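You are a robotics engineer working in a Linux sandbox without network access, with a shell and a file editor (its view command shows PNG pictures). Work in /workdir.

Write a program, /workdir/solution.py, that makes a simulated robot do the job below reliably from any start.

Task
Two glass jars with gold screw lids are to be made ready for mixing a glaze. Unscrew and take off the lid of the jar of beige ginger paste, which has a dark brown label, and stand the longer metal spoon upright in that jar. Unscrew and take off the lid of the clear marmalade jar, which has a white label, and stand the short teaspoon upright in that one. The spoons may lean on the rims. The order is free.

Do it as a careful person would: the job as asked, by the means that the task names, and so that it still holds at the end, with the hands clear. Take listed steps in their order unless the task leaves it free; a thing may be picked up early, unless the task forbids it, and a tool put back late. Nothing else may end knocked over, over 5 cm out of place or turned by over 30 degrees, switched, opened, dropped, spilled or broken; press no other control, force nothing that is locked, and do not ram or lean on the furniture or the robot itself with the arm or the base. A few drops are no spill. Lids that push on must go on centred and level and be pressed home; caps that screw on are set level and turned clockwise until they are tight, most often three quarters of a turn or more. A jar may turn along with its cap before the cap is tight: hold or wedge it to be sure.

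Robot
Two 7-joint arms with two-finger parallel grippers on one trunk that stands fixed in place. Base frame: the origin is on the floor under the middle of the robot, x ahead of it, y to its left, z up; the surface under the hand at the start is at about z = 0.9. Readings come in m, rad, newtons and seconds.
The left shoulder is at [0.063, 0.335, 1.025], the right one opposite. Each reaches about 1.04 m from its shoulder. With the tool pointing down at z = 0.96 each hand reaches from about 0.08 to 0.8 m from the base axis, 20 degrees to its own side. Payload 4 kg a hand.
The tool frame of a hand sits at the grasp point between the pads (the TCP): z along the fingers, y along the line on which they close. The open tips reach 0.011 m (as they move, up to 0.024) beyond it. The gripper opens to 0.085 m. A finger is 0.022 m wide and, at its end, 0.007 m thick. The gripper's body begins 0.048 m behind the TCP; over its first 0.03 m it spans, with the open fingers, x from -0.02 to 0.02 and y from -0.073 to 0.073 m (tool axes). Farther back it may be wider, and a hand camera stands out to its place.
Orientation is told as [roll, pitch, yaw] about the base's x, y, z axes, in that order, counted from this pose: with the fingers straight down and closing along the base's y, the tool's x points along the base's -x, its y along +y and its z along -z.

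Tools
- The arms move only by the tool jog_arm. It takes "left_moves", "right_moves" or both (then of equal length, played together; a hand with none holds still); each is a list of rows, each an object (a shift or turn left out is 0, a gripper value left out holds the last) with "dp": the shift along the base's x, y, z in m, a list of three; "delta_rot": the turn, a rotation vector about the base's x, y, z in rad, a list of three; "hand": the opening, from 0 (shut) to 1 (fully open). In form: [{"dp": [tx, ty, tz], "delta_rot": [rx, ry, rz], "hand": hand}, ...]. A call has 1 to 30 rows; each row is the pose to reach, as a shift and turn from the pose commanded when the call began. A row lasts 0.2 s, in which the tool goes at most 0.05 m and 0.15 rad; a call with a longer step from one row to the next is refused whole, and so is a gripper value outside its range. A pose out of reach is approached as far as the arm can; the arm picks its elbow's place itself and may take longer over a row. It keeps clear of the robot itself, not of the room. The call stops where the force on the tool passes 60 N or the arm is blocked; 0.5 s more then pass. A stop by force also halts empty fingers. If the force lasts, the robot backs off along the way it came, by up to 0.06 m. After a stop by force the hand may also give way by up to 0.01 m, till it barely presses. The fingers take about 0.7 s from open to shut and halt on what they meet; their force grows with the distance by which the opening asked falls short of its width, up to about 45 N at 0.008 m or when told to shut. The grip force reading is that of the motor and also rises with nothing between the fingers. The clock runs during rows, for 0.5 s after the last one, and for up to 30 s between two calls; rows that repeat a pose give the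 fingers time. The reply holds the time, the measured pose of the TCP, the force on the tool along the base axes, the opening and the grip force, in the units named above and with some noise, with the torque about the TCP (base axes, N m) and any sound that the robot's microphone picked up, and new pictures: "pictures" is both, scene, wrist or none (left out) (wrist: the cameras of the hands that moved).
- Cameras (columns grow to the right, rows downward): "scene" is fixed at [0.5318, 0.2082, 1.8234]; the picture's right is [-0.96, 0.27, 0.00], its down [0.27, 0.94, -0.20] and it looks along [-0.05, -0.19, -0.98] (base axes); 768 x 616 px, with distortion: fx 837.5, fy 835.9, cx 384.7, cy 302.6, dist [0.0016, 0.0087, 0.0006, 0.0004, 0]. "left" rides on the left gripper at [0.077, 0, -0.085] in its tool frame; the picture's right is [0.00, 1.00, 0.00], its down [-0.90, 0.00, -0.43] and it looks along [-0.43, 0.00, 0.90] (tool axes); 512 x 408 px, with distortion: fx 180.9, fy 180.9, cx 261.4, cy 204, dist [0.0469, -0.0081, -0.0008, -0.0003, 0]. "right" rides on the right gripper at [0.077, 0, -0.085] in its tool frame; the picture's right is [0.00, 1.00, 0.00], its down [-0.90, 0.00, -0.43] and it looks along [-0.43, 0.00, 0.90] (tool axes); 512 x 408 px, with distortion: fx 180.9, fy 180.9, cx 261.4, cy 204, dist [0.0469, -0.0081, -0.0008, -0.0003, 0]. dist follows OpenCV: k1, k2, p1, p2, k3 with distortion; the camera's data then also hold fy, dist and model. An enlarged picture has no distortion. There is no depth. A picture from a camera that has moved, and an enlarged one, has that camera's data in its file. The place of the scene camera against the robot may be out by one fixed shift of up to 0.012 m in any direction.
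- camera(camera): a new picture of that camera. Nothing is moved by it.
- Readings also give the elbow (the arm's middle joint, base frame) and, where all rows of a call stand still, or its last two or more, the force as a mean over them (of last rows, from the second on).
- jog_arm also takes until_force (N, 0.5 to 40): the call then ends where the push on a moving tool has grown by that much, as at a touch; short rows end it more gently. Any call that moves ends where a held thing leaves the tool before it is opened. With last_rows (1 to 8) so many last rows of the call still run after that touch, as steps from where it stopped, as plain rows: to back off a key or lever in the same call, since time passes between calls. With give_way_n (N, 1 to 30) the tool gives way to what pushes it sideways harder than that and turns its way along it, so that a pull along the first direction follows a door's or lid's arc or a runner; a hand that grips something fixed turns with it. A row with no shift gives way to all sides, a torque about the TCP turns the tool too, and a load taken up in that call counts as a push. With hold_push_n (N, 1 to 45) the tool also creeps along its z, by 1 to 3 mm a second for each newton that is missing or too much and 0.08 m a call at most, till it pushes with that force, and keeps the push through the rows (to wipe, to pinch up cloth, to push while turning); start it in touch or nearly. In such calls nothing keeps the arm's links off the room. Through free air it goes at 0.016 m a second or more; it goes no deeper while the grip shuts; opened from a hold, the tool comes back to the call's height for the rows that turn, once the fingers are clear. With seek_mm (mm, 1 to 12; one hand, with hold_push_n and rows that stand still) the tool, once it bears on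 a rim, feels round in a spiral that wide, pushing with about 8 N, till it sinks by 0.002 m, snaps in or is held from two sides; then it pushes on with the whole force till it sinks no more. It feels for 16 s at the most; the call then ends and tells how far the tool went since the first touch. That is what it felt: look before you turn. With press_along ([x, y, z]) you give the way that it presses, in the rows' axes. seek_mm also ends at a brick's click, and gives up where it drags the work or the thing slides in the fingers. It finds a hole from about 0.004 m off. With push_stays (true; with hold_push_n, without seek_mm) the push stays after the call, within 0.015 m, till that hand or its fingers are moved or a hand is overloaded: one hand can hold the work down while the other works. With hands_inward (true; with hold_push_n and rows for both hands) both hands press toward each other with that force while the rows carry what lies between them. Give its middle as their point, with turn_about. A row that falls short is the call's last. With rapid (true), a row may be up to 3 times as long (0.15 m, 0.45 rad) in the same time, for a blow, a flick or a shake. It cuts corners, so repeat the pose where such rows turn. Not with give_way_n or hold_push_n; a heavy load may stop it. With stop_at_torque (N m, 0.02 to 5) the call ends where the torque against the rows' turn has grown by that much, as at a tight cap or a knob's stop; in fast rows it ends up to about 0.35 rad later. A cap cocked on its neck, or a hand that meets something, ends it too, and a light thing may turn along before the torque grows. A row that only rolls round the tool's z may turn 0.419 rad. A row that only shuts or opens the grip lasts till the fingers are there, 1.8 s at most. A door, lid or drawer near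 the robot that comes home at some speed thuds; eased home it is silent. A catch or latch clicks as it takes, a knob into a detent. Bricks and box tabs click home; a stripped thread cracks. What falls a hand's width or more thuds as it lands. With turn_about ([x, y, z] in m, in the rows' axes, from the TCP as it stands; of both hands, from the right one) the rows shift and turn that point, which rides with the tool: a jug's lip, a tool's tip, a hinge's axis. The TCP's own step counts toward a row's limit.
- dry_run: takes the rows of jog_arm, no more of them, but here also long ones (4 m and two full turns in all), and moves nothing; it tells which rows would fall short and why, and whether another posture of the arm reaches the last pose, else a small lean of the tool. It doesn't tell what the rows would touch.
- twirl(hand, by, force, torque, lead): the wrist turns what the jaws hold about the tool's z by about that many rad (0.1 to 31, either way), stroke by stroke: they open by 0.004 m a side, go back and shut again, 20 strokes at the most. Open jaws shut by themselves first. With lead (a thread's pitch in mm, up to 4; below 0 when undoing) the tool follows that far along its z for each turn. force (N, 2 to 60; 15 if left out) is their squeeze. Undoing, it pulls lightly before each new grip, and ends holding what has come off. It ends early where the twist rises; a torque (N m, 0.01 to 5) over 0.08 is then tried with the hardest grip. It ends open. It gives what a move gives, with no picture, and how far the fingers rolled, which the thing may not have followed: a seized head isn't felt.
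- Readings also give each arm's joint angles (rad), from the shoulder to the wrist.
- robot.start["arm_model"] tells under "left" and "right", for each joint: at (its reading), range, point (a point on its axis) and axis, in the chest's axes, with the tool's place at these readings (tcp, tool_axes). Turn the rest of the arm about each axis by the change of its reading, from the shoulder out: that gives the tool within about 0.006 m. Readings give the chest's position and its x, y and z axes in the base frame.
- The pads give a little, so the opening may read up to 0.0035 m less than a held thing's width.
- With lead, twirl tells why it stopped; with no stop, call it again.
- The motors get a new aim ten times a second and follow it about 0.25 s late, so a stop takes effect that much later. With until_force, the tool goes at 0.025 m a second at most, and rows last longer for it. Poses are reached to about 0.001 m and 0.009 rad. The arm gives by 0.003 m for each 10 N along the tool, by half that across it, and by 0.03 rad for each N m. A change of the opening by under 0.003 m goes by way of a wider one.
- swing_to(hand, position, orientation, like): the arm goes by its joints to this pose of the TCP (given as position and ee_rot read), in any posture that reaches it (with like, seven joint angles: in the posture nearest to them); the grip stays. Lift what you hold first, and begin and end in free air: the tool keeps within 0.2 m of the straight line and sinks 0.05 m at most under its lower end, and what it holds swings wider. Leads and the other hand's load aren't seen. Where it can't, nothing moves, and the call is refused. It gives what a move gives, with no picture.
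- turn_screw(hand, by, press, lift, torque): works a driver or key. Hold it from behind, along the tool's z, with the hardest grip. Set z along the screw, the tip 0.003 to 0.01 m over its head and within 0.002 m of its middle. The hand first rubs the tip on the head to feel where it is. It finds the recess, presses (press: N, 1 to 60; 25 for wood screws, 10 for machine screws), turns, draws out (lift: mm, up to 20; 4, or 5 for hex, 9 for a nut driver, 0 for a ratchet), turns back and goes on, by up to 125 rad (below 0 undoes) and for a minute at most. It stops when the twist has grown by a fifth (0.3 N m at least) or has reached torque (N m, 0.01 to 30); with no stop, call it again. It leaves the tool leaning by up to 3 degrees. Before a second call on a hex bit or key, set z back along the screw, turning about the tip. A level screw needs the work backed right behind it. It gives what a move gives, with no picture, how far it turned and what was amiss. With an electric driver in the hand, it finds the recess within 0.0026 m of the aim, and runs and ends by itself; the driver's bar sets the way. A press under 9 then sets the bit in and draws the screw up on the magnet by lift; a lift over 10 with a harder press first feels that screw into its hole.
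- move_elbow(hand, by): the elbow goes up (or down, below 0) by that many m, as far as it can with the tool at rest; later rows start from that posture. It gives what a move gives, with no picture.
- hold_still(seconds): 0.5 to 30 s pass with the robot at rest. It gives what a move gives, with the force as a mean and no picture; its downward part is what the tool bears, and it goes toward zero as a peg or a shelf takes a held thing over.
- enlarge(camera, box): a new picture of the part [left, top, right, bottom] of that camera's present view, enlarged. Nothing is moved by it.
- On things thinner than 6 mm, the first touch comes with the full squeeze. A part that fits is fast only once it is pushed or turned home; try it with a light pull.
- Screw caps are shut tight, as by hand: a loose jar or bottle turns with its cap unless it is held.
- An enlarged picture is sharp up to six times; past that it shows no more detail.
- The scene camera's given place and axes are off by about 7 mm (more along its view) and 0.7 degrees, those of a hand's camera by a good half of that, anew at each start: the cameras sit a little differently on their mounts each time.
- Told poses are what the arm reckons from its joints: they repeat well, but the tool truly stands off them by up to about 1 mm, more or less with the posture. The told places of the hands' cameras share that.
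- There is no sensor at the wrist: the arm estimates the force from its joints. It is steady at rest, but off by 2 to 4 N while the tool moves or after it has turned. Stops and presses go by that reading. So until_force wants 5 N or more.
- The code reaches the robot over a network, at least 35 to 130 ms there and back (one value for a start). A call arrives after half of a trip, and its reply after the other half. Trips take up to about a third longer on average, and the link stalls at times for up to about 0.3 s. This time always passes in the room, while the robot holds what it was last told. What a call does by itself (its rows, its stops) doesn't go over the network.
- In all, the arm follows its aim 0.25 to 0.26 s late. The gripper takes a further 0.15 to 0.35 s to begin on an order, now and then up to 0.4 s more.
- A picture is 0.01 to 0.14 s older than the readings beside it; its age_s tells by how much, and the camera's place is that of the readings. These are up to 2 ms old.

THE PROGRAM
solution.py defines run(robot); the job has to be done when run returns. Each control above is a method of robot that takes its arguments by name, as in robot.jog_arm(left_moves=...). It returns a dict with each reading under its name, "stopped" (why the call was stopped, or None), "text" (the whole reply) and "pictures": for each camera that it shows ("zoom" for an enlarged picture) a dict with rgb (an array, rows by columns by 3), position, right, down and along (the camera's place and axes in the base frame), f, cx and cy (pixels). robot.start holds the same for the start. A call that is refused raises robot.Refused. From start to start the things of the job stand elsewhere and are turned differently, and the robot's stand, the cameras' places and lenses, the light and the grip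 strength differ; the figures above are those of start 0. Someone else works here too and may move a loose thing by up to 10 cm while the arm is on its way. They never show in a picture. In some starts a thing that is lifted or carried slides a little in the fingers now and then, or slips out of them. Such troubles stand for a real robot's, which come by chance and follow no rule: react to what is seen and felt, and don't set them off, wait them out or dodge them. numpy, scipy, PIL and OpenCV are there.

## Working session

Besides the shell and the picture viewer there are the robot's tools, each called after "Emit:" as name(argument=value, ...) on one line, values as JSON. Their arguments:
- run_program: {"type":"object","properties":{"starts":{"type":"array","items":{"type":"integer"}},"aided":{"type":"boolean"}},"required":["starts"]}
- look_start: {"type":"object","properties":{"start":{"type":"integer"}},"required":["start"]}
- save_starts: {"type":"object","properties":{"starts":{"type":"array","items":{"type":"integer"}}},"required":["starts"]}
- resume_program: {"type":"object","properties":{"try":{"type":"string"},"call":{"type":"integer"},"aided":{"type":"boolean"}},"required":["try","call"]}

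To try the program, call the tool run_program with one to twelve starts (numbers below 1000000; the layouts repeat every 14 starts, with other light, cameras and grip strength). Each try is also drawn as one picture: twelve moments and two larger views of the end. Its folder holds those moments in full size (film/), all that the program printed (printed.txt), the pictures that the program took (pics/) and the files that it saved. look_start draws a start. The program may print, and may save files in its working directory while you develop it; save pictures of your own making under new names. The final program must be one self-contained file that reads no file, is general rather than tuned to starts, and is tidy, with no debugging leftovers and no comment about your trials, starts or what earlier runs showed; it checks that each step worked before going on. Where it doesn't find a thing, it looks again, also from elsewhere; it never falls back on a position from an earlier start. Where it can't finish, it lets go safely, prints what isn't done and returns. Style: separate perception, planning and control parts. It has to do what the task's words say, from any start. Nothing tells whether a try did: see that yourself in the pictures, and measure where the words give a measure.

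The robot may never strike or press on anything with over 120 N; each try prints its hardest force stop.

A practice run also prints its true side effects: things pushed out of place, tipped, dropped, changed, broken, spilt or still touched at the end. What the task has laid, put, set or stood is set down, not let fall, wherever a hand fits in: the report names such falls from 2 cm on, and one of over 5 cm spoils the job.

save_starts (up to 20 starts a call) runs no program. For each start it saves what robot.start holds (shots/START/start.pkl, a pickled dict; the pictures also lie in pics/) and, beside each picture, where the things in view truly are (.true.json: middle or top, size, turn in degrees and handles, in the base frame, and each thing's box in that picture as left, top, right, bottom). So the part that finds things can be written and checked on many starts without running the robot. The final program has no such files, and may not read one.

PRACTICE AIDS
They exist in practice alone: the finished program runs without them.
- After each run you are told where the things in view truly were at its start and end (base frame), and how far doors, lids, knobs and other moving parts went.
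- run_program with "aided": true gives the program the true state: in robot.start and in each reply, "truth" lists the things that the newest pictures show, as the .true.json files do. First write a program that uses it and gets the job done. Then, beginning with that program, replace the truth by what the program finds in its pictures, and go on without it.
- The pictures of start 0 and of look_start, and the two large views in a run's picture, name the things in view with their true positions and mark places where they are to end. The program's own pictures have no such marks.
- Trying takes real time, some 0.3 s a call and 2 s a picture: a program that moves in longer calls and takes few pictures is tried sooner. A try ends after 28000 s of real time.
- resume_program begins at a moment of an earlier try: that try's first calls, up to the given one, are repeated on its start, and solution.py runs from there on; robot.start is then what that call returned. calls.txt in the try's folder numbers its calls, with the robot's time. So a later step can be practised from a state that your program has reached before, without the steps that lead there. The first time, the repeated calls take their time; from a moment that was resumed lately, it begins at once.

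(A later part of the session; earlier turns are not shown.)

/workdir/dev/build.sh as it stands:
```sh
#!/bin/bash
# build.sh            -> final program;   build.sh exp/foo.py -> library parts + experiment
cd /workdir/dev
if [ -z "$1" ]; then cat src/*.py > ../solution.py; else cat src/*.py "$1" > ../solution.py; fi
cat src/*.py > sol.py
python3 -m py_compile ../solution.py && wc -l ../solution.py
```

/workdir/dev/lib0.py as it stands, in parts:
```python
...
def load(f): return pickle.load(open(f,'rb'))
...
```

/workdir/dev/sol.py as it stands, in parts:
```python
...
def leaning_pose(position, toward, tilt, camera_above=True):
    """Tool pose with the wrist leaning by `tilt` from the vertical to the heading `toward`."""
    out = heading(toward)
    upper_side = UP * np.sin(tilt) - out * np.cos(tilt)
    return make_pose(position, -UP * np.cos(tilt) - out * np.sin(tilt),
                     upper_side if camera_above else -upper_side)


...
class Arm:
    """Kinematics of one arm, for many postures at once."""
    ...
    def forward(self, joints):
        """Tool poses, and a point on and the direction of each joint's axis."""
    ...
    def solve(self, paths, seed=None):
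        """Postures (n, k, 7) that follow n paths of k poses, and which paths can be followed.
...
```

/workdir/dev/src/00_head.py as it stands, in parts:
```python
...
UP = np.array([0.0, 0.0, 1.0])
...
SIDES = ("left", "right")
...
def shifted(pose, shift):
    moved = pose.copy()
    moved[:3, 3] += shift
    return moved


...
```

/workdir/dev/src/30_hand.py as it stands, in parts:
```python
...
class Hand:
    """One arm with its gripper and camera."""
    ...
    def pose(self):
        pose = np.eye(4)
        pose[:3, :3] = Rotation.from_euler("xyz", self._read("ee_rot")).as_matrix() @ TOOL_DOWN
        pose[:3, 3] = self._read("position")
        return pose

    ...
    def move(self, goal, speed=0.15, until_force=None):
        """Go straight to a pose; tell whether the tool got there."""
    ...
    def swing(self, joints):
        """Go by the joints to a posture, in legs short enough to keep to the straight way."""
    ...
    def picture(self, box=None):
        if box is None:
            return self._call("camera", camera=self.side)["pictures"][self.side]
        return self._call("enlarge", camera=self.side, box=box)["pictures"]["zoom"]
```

View /workdir/dev/v.png

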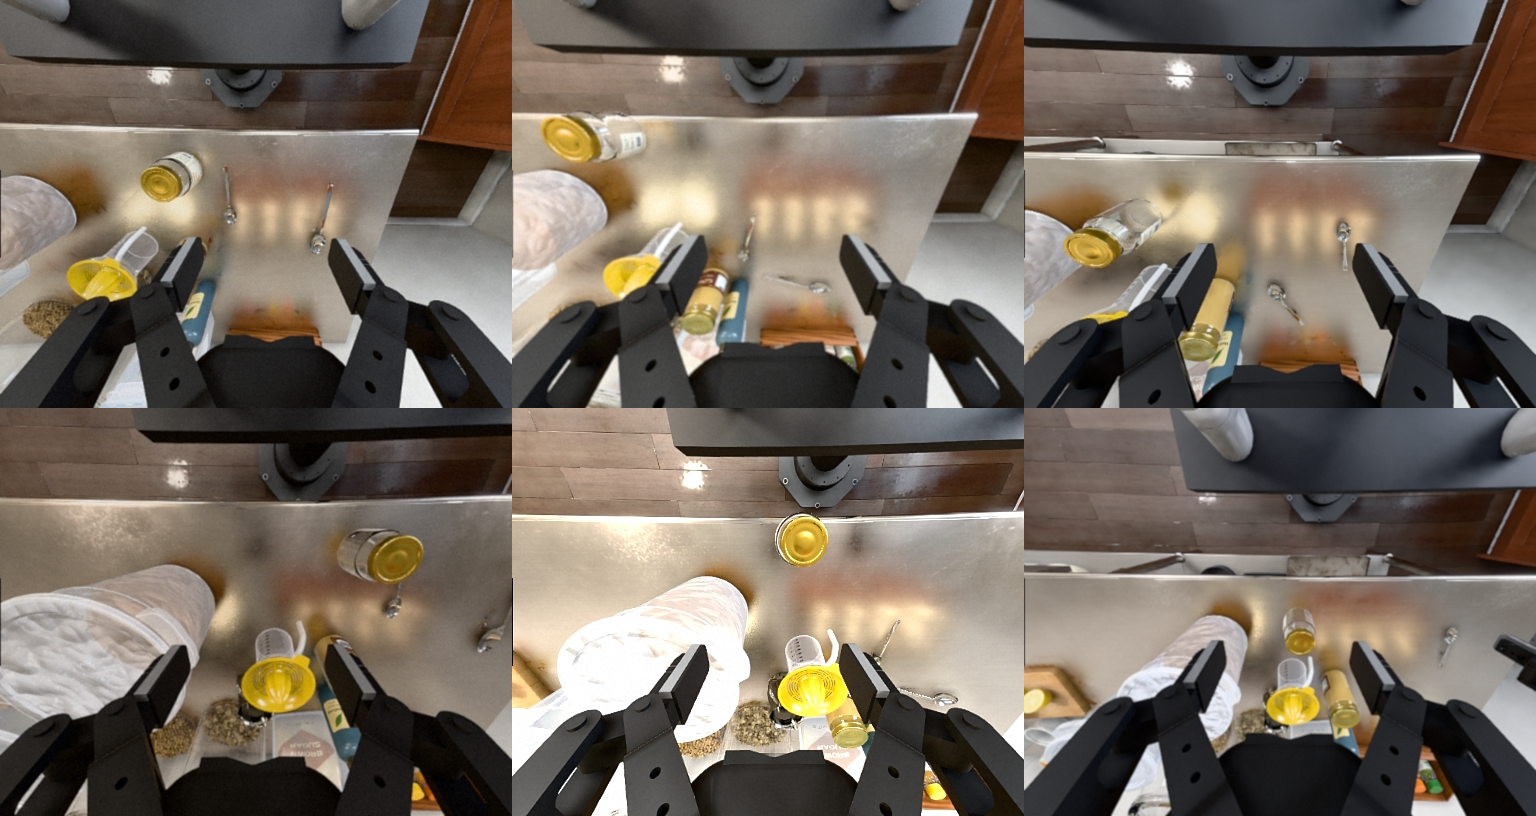

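```bash
cd /workdir && python3 - <<'E'
import pickle,numpy as np,cv2,glob
fs=['open_gold jar lid','open_lid','mouth_gold jar lid','mouth_lid','top_spoon','side_spoon']
ims=[]
for f in fs:
    p=pickle.load(open(f'runs/004_start0/{f}.pkl','rb'))['pic']; im=p['rgb']; ims.append(cv2.resize(im,(512,410)))
cv2.imwrite('dev/v.png',np.vstack([np.hstack(ims[:3]),np.hstack(ims[3:])])[...,::-1])
E
```

```text
(no output)
```

View /workdir/dev/v.png

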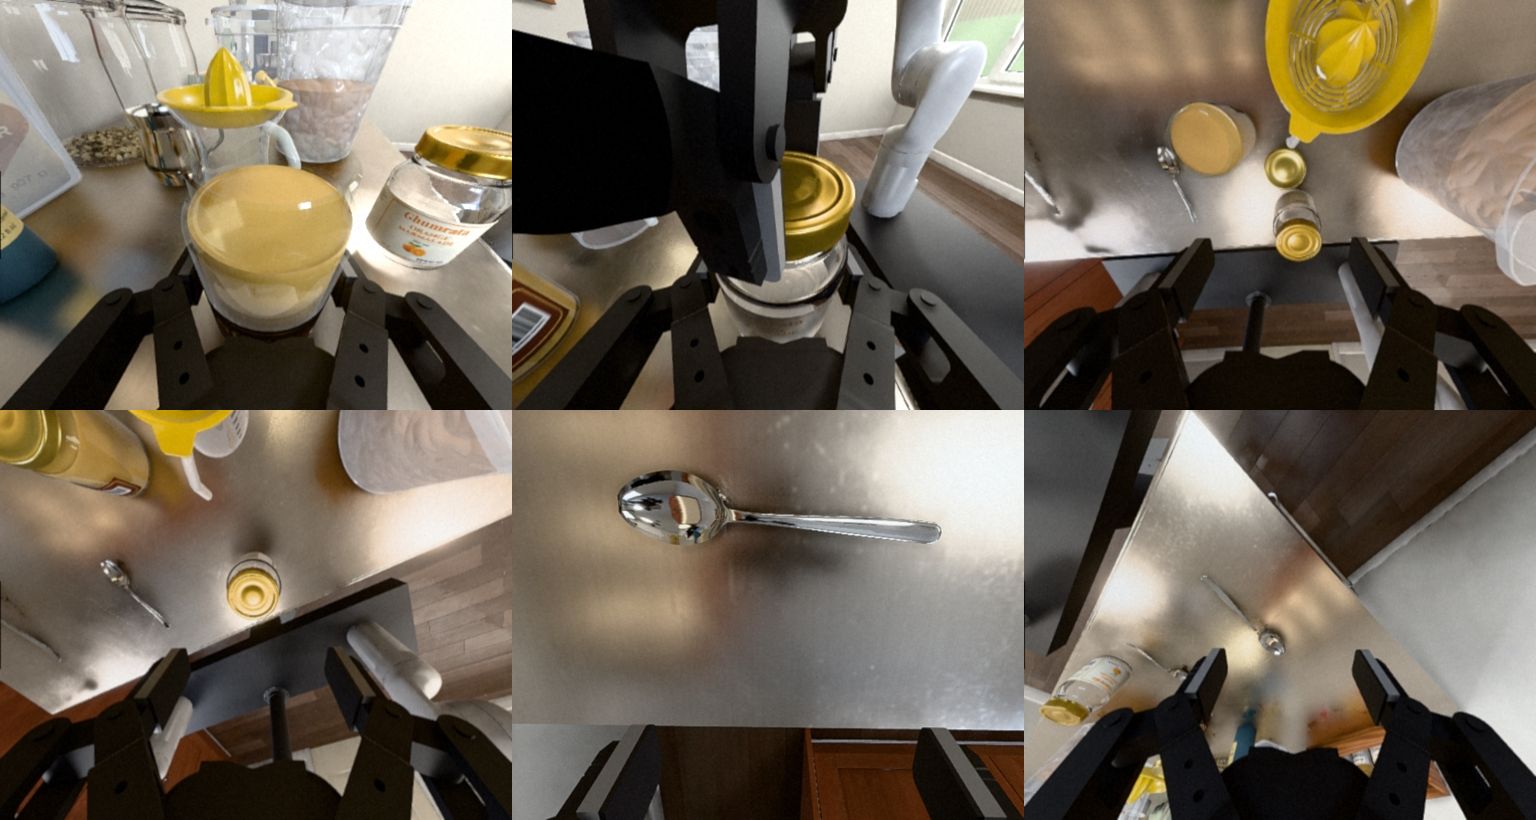

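```bash
cd /workdir && python3 - <<'E'
import sys; sys.path.insert(0,'dev')
from sol import *
import pickle
for h in 'rl':
    print([np.round(pickle.load(open(f'runs/005_start1/{h}{i}.pkl','rb'))['read'][{'r':'right','l':'left'}[h]+'_position'],2).tolist() for i in range(10)])
st=pickle.load(open('shots/0/start.pkl','rb'))
np.set_printoptions(precision=2,suppress=True,linewidth=160)
print(st.keys()); print({k:(v if k!='rgb' else v.shape) for k,v in st['pictures']['left'].items()})
for side,sg in(('left',1),('right',-1)):
    A=Arm(st,side); print(A.low,A.high)
    for tilt,pl in ((0.35,[(.34,.33,1.21),(.47,.19,1.22),(.47,.02,1.21),(.34,.02,1.2)]),(1.4,[(.45,.2,1.25),(.45,.08,1.33),(.48,.02,1.25),(.45,.02,1.36)])):
        P=np.array([[leaning_pose(np.array([x,sg*y,z]),np.pi,tilt) for x,y,z in pl]])
        q,ok=A.solve(P); print(ok); print(q[0]); print(A.forward(q[0])[1][:,[3,5]].reshape(-1,6))
E
```

```text
[[0.4, -0.3, 1.22], [0.4, -0.24, 1.22], [0.4, -0.18, 1.22], [0.4, -0.12, 1.22], [0.4, -0.06, 1.22], [0.46, -0.06, 1.22], [0.52, -0.06, 1.22], [0.52, -0.12, 1.22], [0.52, -0.18, 1.22], [0.46, -0.18, 1.22]]
[[0.4, 0.24, 1.22], [0.4, 0.18, 1.22], [0.4, 0.12, 1.22], [0.4, 0.06, 1.22], [0.4, -0.0, 1.22], [0.46, -0.0, 1.22], [0.52, 0.0, 1.22], [0.52, 0.06, 1.22], [0.52, 0.12, 1.22], [0.46, 0.12, 1.22]]
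dict_keys(['stopped', 'text', 'time', 'left_position', 'left_ee_rot', 'left_ft_force', 'left_torque', 'left_finger_gap', 'left_gripper_force', 'left_joint angles', 'left_elbow', 'right_position', 'right_ee_rot', 'right_ft_force', 'right_torque', 'right_finger_gap', 'right_gripper_force', 'right_joint angles', 'right_elbow', 'chest position', 'chest axes', 'pictures', 'arm_model'])
{'position': array([0.28, 0.12, 1.28]), 'right': array([ 0.,  1., -0.]), 'down': array([ 0.9 , -0.  ,  0.43]), 'along': array([ 0.43, -0.  , -0.9 ]), 'f': 180.9, 'cx': 261.4, 'cy': 204.0, 'fy': 180.9, 'dist': array([ 0.05, -0.01, -0.  , -0.  ,  0.  ]), 'model': 'radial', 'age_s': 0.033, 'rgb': (408, 512, 3)}
[-3.05 -2.2  -3.05  0.03 -3.05 -2.04 -3.05] [3.05 2.2  3.05 2.53 3.05 2.04 3.05]
[ True]
[[-0.01 -0.32 -0.    1.64 -0.    1.47  0.01]
 [ 0.07  0.08 -0.4   1.28  0.19  1.47 -0.46]
 [ 0.46  0.36 -0.56  1.    0.48  1.62 -0.91]
 [ 0.53  0.15 -0.64  1.3   0.41  1.58 -1.12]]
[[-0.07  0.33  1.42  0.23  0.33  1.5 ]
 [ 0.09  0.33  1.44  0.36  0.19  1.51]
 [ 0.19  0.27  1.42  0.36  0.02  1.5 ]
 [ 0.11  0.31  1.44  0.23  0.02  1.49]]
[ True]
[[-0.53 -0.64 -0.71  2.27  0.53  0.   -0.94]
 [-0.61 -0.62 -1.02  1.85  0.46  0.43 -1.  ]
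 [-0.91 -0.76 -1.31  1.89  0.42  0.27 -1.18]
 [-0.73 -0.59 -1.22  1.63  0.48  0.6  -1.04]]
[[-0.16  0.21  1.36  0.15  0.2   1.3 ]
 [-0.15  0.19  1.37  0.15  0.08  1.38]
 [-0.13  0.1   1.33  0.18  0.02  1.3 ]
 [-0.12  0.18  1.37  0.15  0.02  1.41]]
[-3.05 -2.2  -3.05  0.03 -3.05 -2.04 -3.05] [3.05 2.2  3.05 2.53 3.05 2.04 3.05]
[ True]
[[-0.01 -0.32 -0.    1.64 -0.    1.47  0.01]
 [ 0.07  0.08 -0.4   1.28  0.19  1.47 -0.46]
 [ 0.47  0.36 -0.56  1.    0.48  1.62 -0.91]
 [ 0.53  0.15 -0.64  1.3   0.41  1.58 -1.12]]
[[-0.07 -0.33  1.42  0.23 -0.33  1.5 ]
 [ 0.09 -0.33  1.44  0.36 -0.19  1.51]
 [ 0.19 -0.27  1.42  0.36 -0.02  1.5 ]
 [ 0.11 -0.31  1.44  0.23 -0.02  1.49]]
[ True]
[[-0.53 -0.64 -0.71  2.27  0.53  0.   -0.94]
 [-0.61 -0.61 -1.03  1.85  0.46  0.43 -1.  ]
 [-0.91 -0.76 -1.31  1.89  0.42  0.27 -1.18]
 [-0.73 -0.59 -1.22  1.63  0.48  0.6  -1.04]]
[[-0.16 -0.21  1.36  0.15 -0.2   1.3 ]
 [-0.15 -0.19  1.37  0.15 -0.08  1.38]
 [-0.13 -0.1   1.33  0.18 -0.02  1.3 ]
 [-0.12 -0.18  1.37  0.15 -0.02  1.41]]
```

```bash
cd /workdir && cat > dev/exp/collect.py <<'E'

import pickle
NEAR=[(0.35,0.32,1.22),(0.41,0.27,1.21),(0.36,0.21,1.2),(0.44,0.18,1.22),(0.48,0.12,1.2),(0.41,0.1,1.22),(0.36,0.05,1.2),(0.45,0.03,1.21)]
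FAR=[(0.45,0.06,1.33),(0.46,0.10,1.39),(0.45,0.15,1.31),(0.46,0.21,1.37),(0.45,0.26,1.30)]
def box(h,pic,p,size):
    d=np.array(p)-pic['position']; z=d@pic['along']; u=pic['f']*(d@pic['right'])/z+pic['cx']; v=pic['f']*(d@pic['down'])/z+pic['cy']
    r=max(pic['f']*size/z/2,36)
    b=[u-r*1.25,v-r,u+r*1.25,v+r]
    if b[0]<0 or b[1]<0 or b[2]>511 or b[3]>300: return None
    return [int(x) for x in b]
def run(robot):
    rd=dict(robot.start); H={s:Hand(robot,s,rd) for s in SIDES}; out=[]; truth={t['name']:t for t in rd['truth']}
    sg={'left':1,'right':-1}
    def go(h,pose):
        q,ok=h.arm.solve(pose[None,None]); r=ok[0] and h.swing(q[0,0]) and h.move(pose)
        if not r: print('go failed',h.side,pose[:3,3],rd['stopped'])
    def shot(h,tag,b=None):
        p=h.picture(b); out.append(dict(side=h.side,tag=tag,pic=p,pose=h.pose,gap=h.gap,q={s:H[s].joints for s in SIDES}))
        truth.update({t['name']:t for t in rd.get('truth',[])}); return p
    for h in H.values(): h.move(shifted(h.aim,UP*(1.24-h.aim[2,3])))
    for s in ('right','left'):
        go(H[s],leaning_pose(np.array([.35,sg[s]*.35,1.24]),np.pi,0.35))
    for s,h in H.items():
        for i,(x,y,z) in enumerate(NEAR):
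            if not h.move(leaning_pose(np.array([x,sg[s]*y,z]),np.pi,0.35)): print('near fail',s,i,rd['stopped'])
            p=shot(h,'near')
            if (s,i) in (('left',3),('left',6),('right',7)):
                for n,size in (('spoon',.24),('teaspoon',.22),('gold jar lid',.16),('lid',.16)):
                    if n in truth and (s=='left')==('spoon' in n):
                        b=box(h,p,truth[n]['centre'],size)
                        if b: shot(h,n,b)
        for i,(x,y,z) in enumerate(FAR):
            P=leaning_pose(np.array([x,sg[s]*y,z]),np.pi,1.3)
            if i==0: go(h,P)
            elif not h.move(P): print('far fail',s,i,rd['stopped'])
            shot(h,'far')
        q,ok=h.arm.solve(h.aim[None,None]); print(s,'drift',np.abs(q[0,0]-h.joints).max().round(2))
        go(h,leaning_pose(np.array([.35,sg[s]*.35,1.24]),np.pi,0.35))
    st={k:v for k,v in robot.start.items()}
    pickle.dump(dict(shots=out,truth=truth,start=st),open('survey.pkl','wb')); print('t',rd['time'])
E
dev/build.sh exp/collect.py
```

```text
321 ../solution.py
```

Emit:
run_program(starts=[1,10], aided=true)

```text
start 1: the program ran to its end; ended at 81 s after 75 calls; force stops 0; side effects: none; picture: runs/008_start1/film.png
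truly, at the start (base frame, m): ginger paste jar middle [0.744, -0.103, 0.962], turned -70.0 degrees; spoon middle [0.55, 0.153, 0.909], turned 178.0 degrees; orange marmalade jar middle [0.422, -0.082, 0.951], turned 33.0 degrees; teaspoon middle [0.568, 0.024, 0.907], turned -21.0 degrees; batter tub lid middle [0.523, -0.385, 1.105], turned -90.0 degrees; lid middle [0.422, -0.082, 0.999], turned 32.0 degrees; batter tub middle [0.523, -0.385, 1.003], turned -90.0 degrees; yellow citrus reamer middle [0.624, -0.187, 1.03], turned -90.0 degrees; juicer cup middle [0.616, -0.186, 0.961], turned -90.0 degrees; steel milk jug middle [0.719, -0.236, 0.947], turned -150.0 degrees; gold jar lid middle [0.744, -0.103, 1.022], turned -70.0 degrees; spare tub lid middle [0.677, -0.559, 1.107], turned -90.0 degrees; hand soap pump middle [0.775, -0.036, 1.091], slid to -0.0 (shut 0.0, open 0.012)
truly, at the end (base frame, m): ginger paste jar middle [0.744, -0.103, 0.962], turned -70.0 degrees; spoon middle [0.55, 0.153, 0.909], turned 178.0 degrees; ginger jar top [0.744, -0.103, 0.905], turned -70.0 degrees; orange marmalade jar middle [0.422, -0.082, 0.951], turned 33.0 degrees; teaspoon middle [0.568, 0.024, 0.907], turned -21.0 degrees; batter tub lid middle [0.523, -0.385, 1.105], turned -90.0 degrees; batter tub middle [0.523, -0.385, 1.003], turned -90.0 degrees; lid middle [0.422, -0.082, 0.999], turned 32.0 degrees; yellow citrus reamer middle [0.624, -0.187, 1.03], turned -90.0 degrees; spare tub lid middle [0.677, -0.559, 1.107], turned -90.0 degrees; juicer cup middle [0.616, -0.186, 0.961], turned -90.0 degrees
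truly, parts that move: hand soap pump slides from 0 (shut) to 12 (open) mm: -0 at the start, -0 to -0 on the way, -0 at the end; front lid clip turns from 0 (shut) to 110 (open) degrees: 0 at the start, 0 to 0 on the way, 0 at the end; left lid clip turns from 0 (shut) to 110 (open) degrees: 0 at the start, 0 to 0 on the way, 0 at the end
left drift 1.1
right drift 1.1
t 80.8

start 10: the program ran to its end; ended at 82 s after 72 calls; force stops 0; side effects: none; picture: runs/008_start10/film.png
truly, at the start (base frame, m): ginger paste jar middle [0.809, 0.107, 0.962], turned -152.0 degrees; spoon middle [0.665, 0.225, 0.909], turned 78.0 degrees; ginger jar top [0.809, 0.107, 0.905], turned -152.0 degrees; orange marmalade jar middle [0.421, -0.122, 0.951], turned -1.0 degrees; teaspoon middle [0.583, -0.048, 0.907], turned 4.0 degrees; jam jar top [0.421, -0.122, 0.904], turned -1.0 degrees; lid middle [0.421, -0.122, 0.999], turned -1.0 degrees; batter tub lid middle [0.523, -0.385, 1.105], turned -90.0 degrees; yellow citrus reamer middle [0.624, -0.187, 1.03], turned -90.0 degrees; batter tub middle [0.523, -0.385, 1.003], turned -90.0 degrees; juicer cup middle [0.616, -0.187, 0.961], turned -90.0 degrees
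truly, at the end (base frame, m): ginger paste jar middle [0.809, 0.107, 0.962], turned -152.0 degrees; spoon middle [0.665, 0.225, 0.909], turned 78.0 degrees; orange marmalade jar middle [0.421, -0.122, 0.951], turned -1.0 degrees; teaspoon middle [0.583, -0.048, 0.907], turned 4.0 degrees; batter tub lid middle [0.523, -0.385, 1.105], turned -90.0 degrees; batter tub middle [0.523, -0.385, 1.003], turned -90.0 degrees; lid middle [0.421, -0.122, 0.999], turned -1.0 degrees; yellow citrus reamer middle [0.624, -0.187, 1.03], turned -90.0 degrees; spare tub lid middle [0.677, -0.559, 1.107], turned -90.0 degrees; juicer cup middle [0.616, -0.187, 0.961], turned -90.0 degrees
truly, parts that move: hand soap pump slides from 0 (shut) to 12 (open) mm: -0 at the start, -0 to -0 on the way, -0 at the end; front lid clip turns from 0 (shut) to 110 (open) degrees: 0 at the start, 0 to 0 on the way, 0 at the end; left lid clip turns from 0 (shut) to 110 (open) degrees: 0 at the start, 0 to 0 on the way, 0 at the end
left drift 1.08
right drift 1.09
t 81.9
```

```bash
cd /workdir && python3 - <<'E'
import sys; sys.path.insert(0,'dev')
from sol import *
import pickle
np.set_printoptions(precision=2,suppress=True,linewidth=160)
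D=pickle.load(open('runs/008_start1/survey.pkl','rb')); A=Arm(D['start'],'left')
for s in D['shots']:
    if s['side']=='left' and s['tag'] in('near','far'):
        q=s['q']['left']; m=A.solve(s['pose'][None,None])[0][0,0]
        print(s['pose'][:3,3],q,'elbow',A.forward(q[None])[1][0,3],'mine',A.forward(m[None])[1][0,3])
S=[s for s in D['shots']]
pick=[S[3]]+[s for s in S if s['tag']=='far'][:10:3]+[s for s in S if s['tag'] not in('near','far')][:4]
ims=[cv2.resize(s['pic']['rgb'],(512,408)) for s in pick]
cv2.imwrite('dev/v.png',np.vstack([np.hstack(ims[i:i+3]) for i in (0,3,6)])[...,::-1])
E
```

```text
[0.35 0.32 1.22] [-0.09 -0.29 -0.08  1.59 -0.02  1.48  0.01] elbow [-0.06  0.32  1.43] mine [-0.06  0.34  1.43]
[0.41 0.27 1.21] [-0.06 -0.14 -0.23  1.52  0.03  1.41 -0.18] elbow [-0.    0.33  1.44] mine [0.   0.35 1.44]
[0.36 0.21 1.2 ] [ 0.   -0.21 -0.39  1.59  0.06  1.42 -0.4 ] elbow [-0.03  0.34  1.44] mine [-0.01  0.38  1.44]
[0.44 0.18 1.22] [ 0.04  0.02 -0.47  1.34  0.18  1.47 -0.5 ] elbow [0.07 0.34 1.45] mine [0.07 0.33 1.45]
[0.48 0.12 1.2 ] [ 0.19  0.2  -0.53  1.23  0.32  1.47 -0.68] elbow [0.14 0.32 1.44] mine [0.12 0.3  1.44]
[0.41 0.1  1.22] [ 0.26  0.1  -0.56  1.28  0.3   1.54 -0.79] elbow [0.1  0.33 1.44] mine [0.08 0.31 1.44]
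[0.36 0.05 1.2 ] [ 0.41  0.11 -0.64  1.34  0.37  1.54 -1.02] elbow [0.1  0.32 1.44] mine [0.08 0.31 1.44]
[0.45 0.03 1.21] [ 0.43  0.31 -0.59  1.07  0.46  1.6  -0.92] elbow [0.18 0.28 1.43] mine [0.14 0.26 1.43]
[0.45 0.06 1.33] [ 1.11 -0.06 -0.12  1.73  1.31  1.22 -1.57] elbow [0.05 0.36 1.44] mine [0.05 0.36 1.44]
[0.46 0.1  1.39] [ 1.06 -0.14 -0.07  1.61  1.22  1.18 -1.33] elbow [0.04 0.39 1.44] mine [0.03 0.38 1.44]
[0.45 0.15 1.31] [ 1.06 -0.27 -0.03  1.96  1.32  1.06 -1.56] elbow [0.01 0.43 1.43] mine [-0.05  0.39  1.43]
[0.46 0.21 1.37] [ 1.07 -0.38  0.11  1.83  1.21  1.03 -1.25] elbow [-0.01  0.47  1.42] mine [-0.11  0.37  1.41]
[0.45 0.26 1.3 ] [ 1.03 -0.51  0.16  2.11  1.33  0.91 -1.4 ] elbow [-0.04  0.51  1.39] mine [-0.16  0.32  1.38]
```

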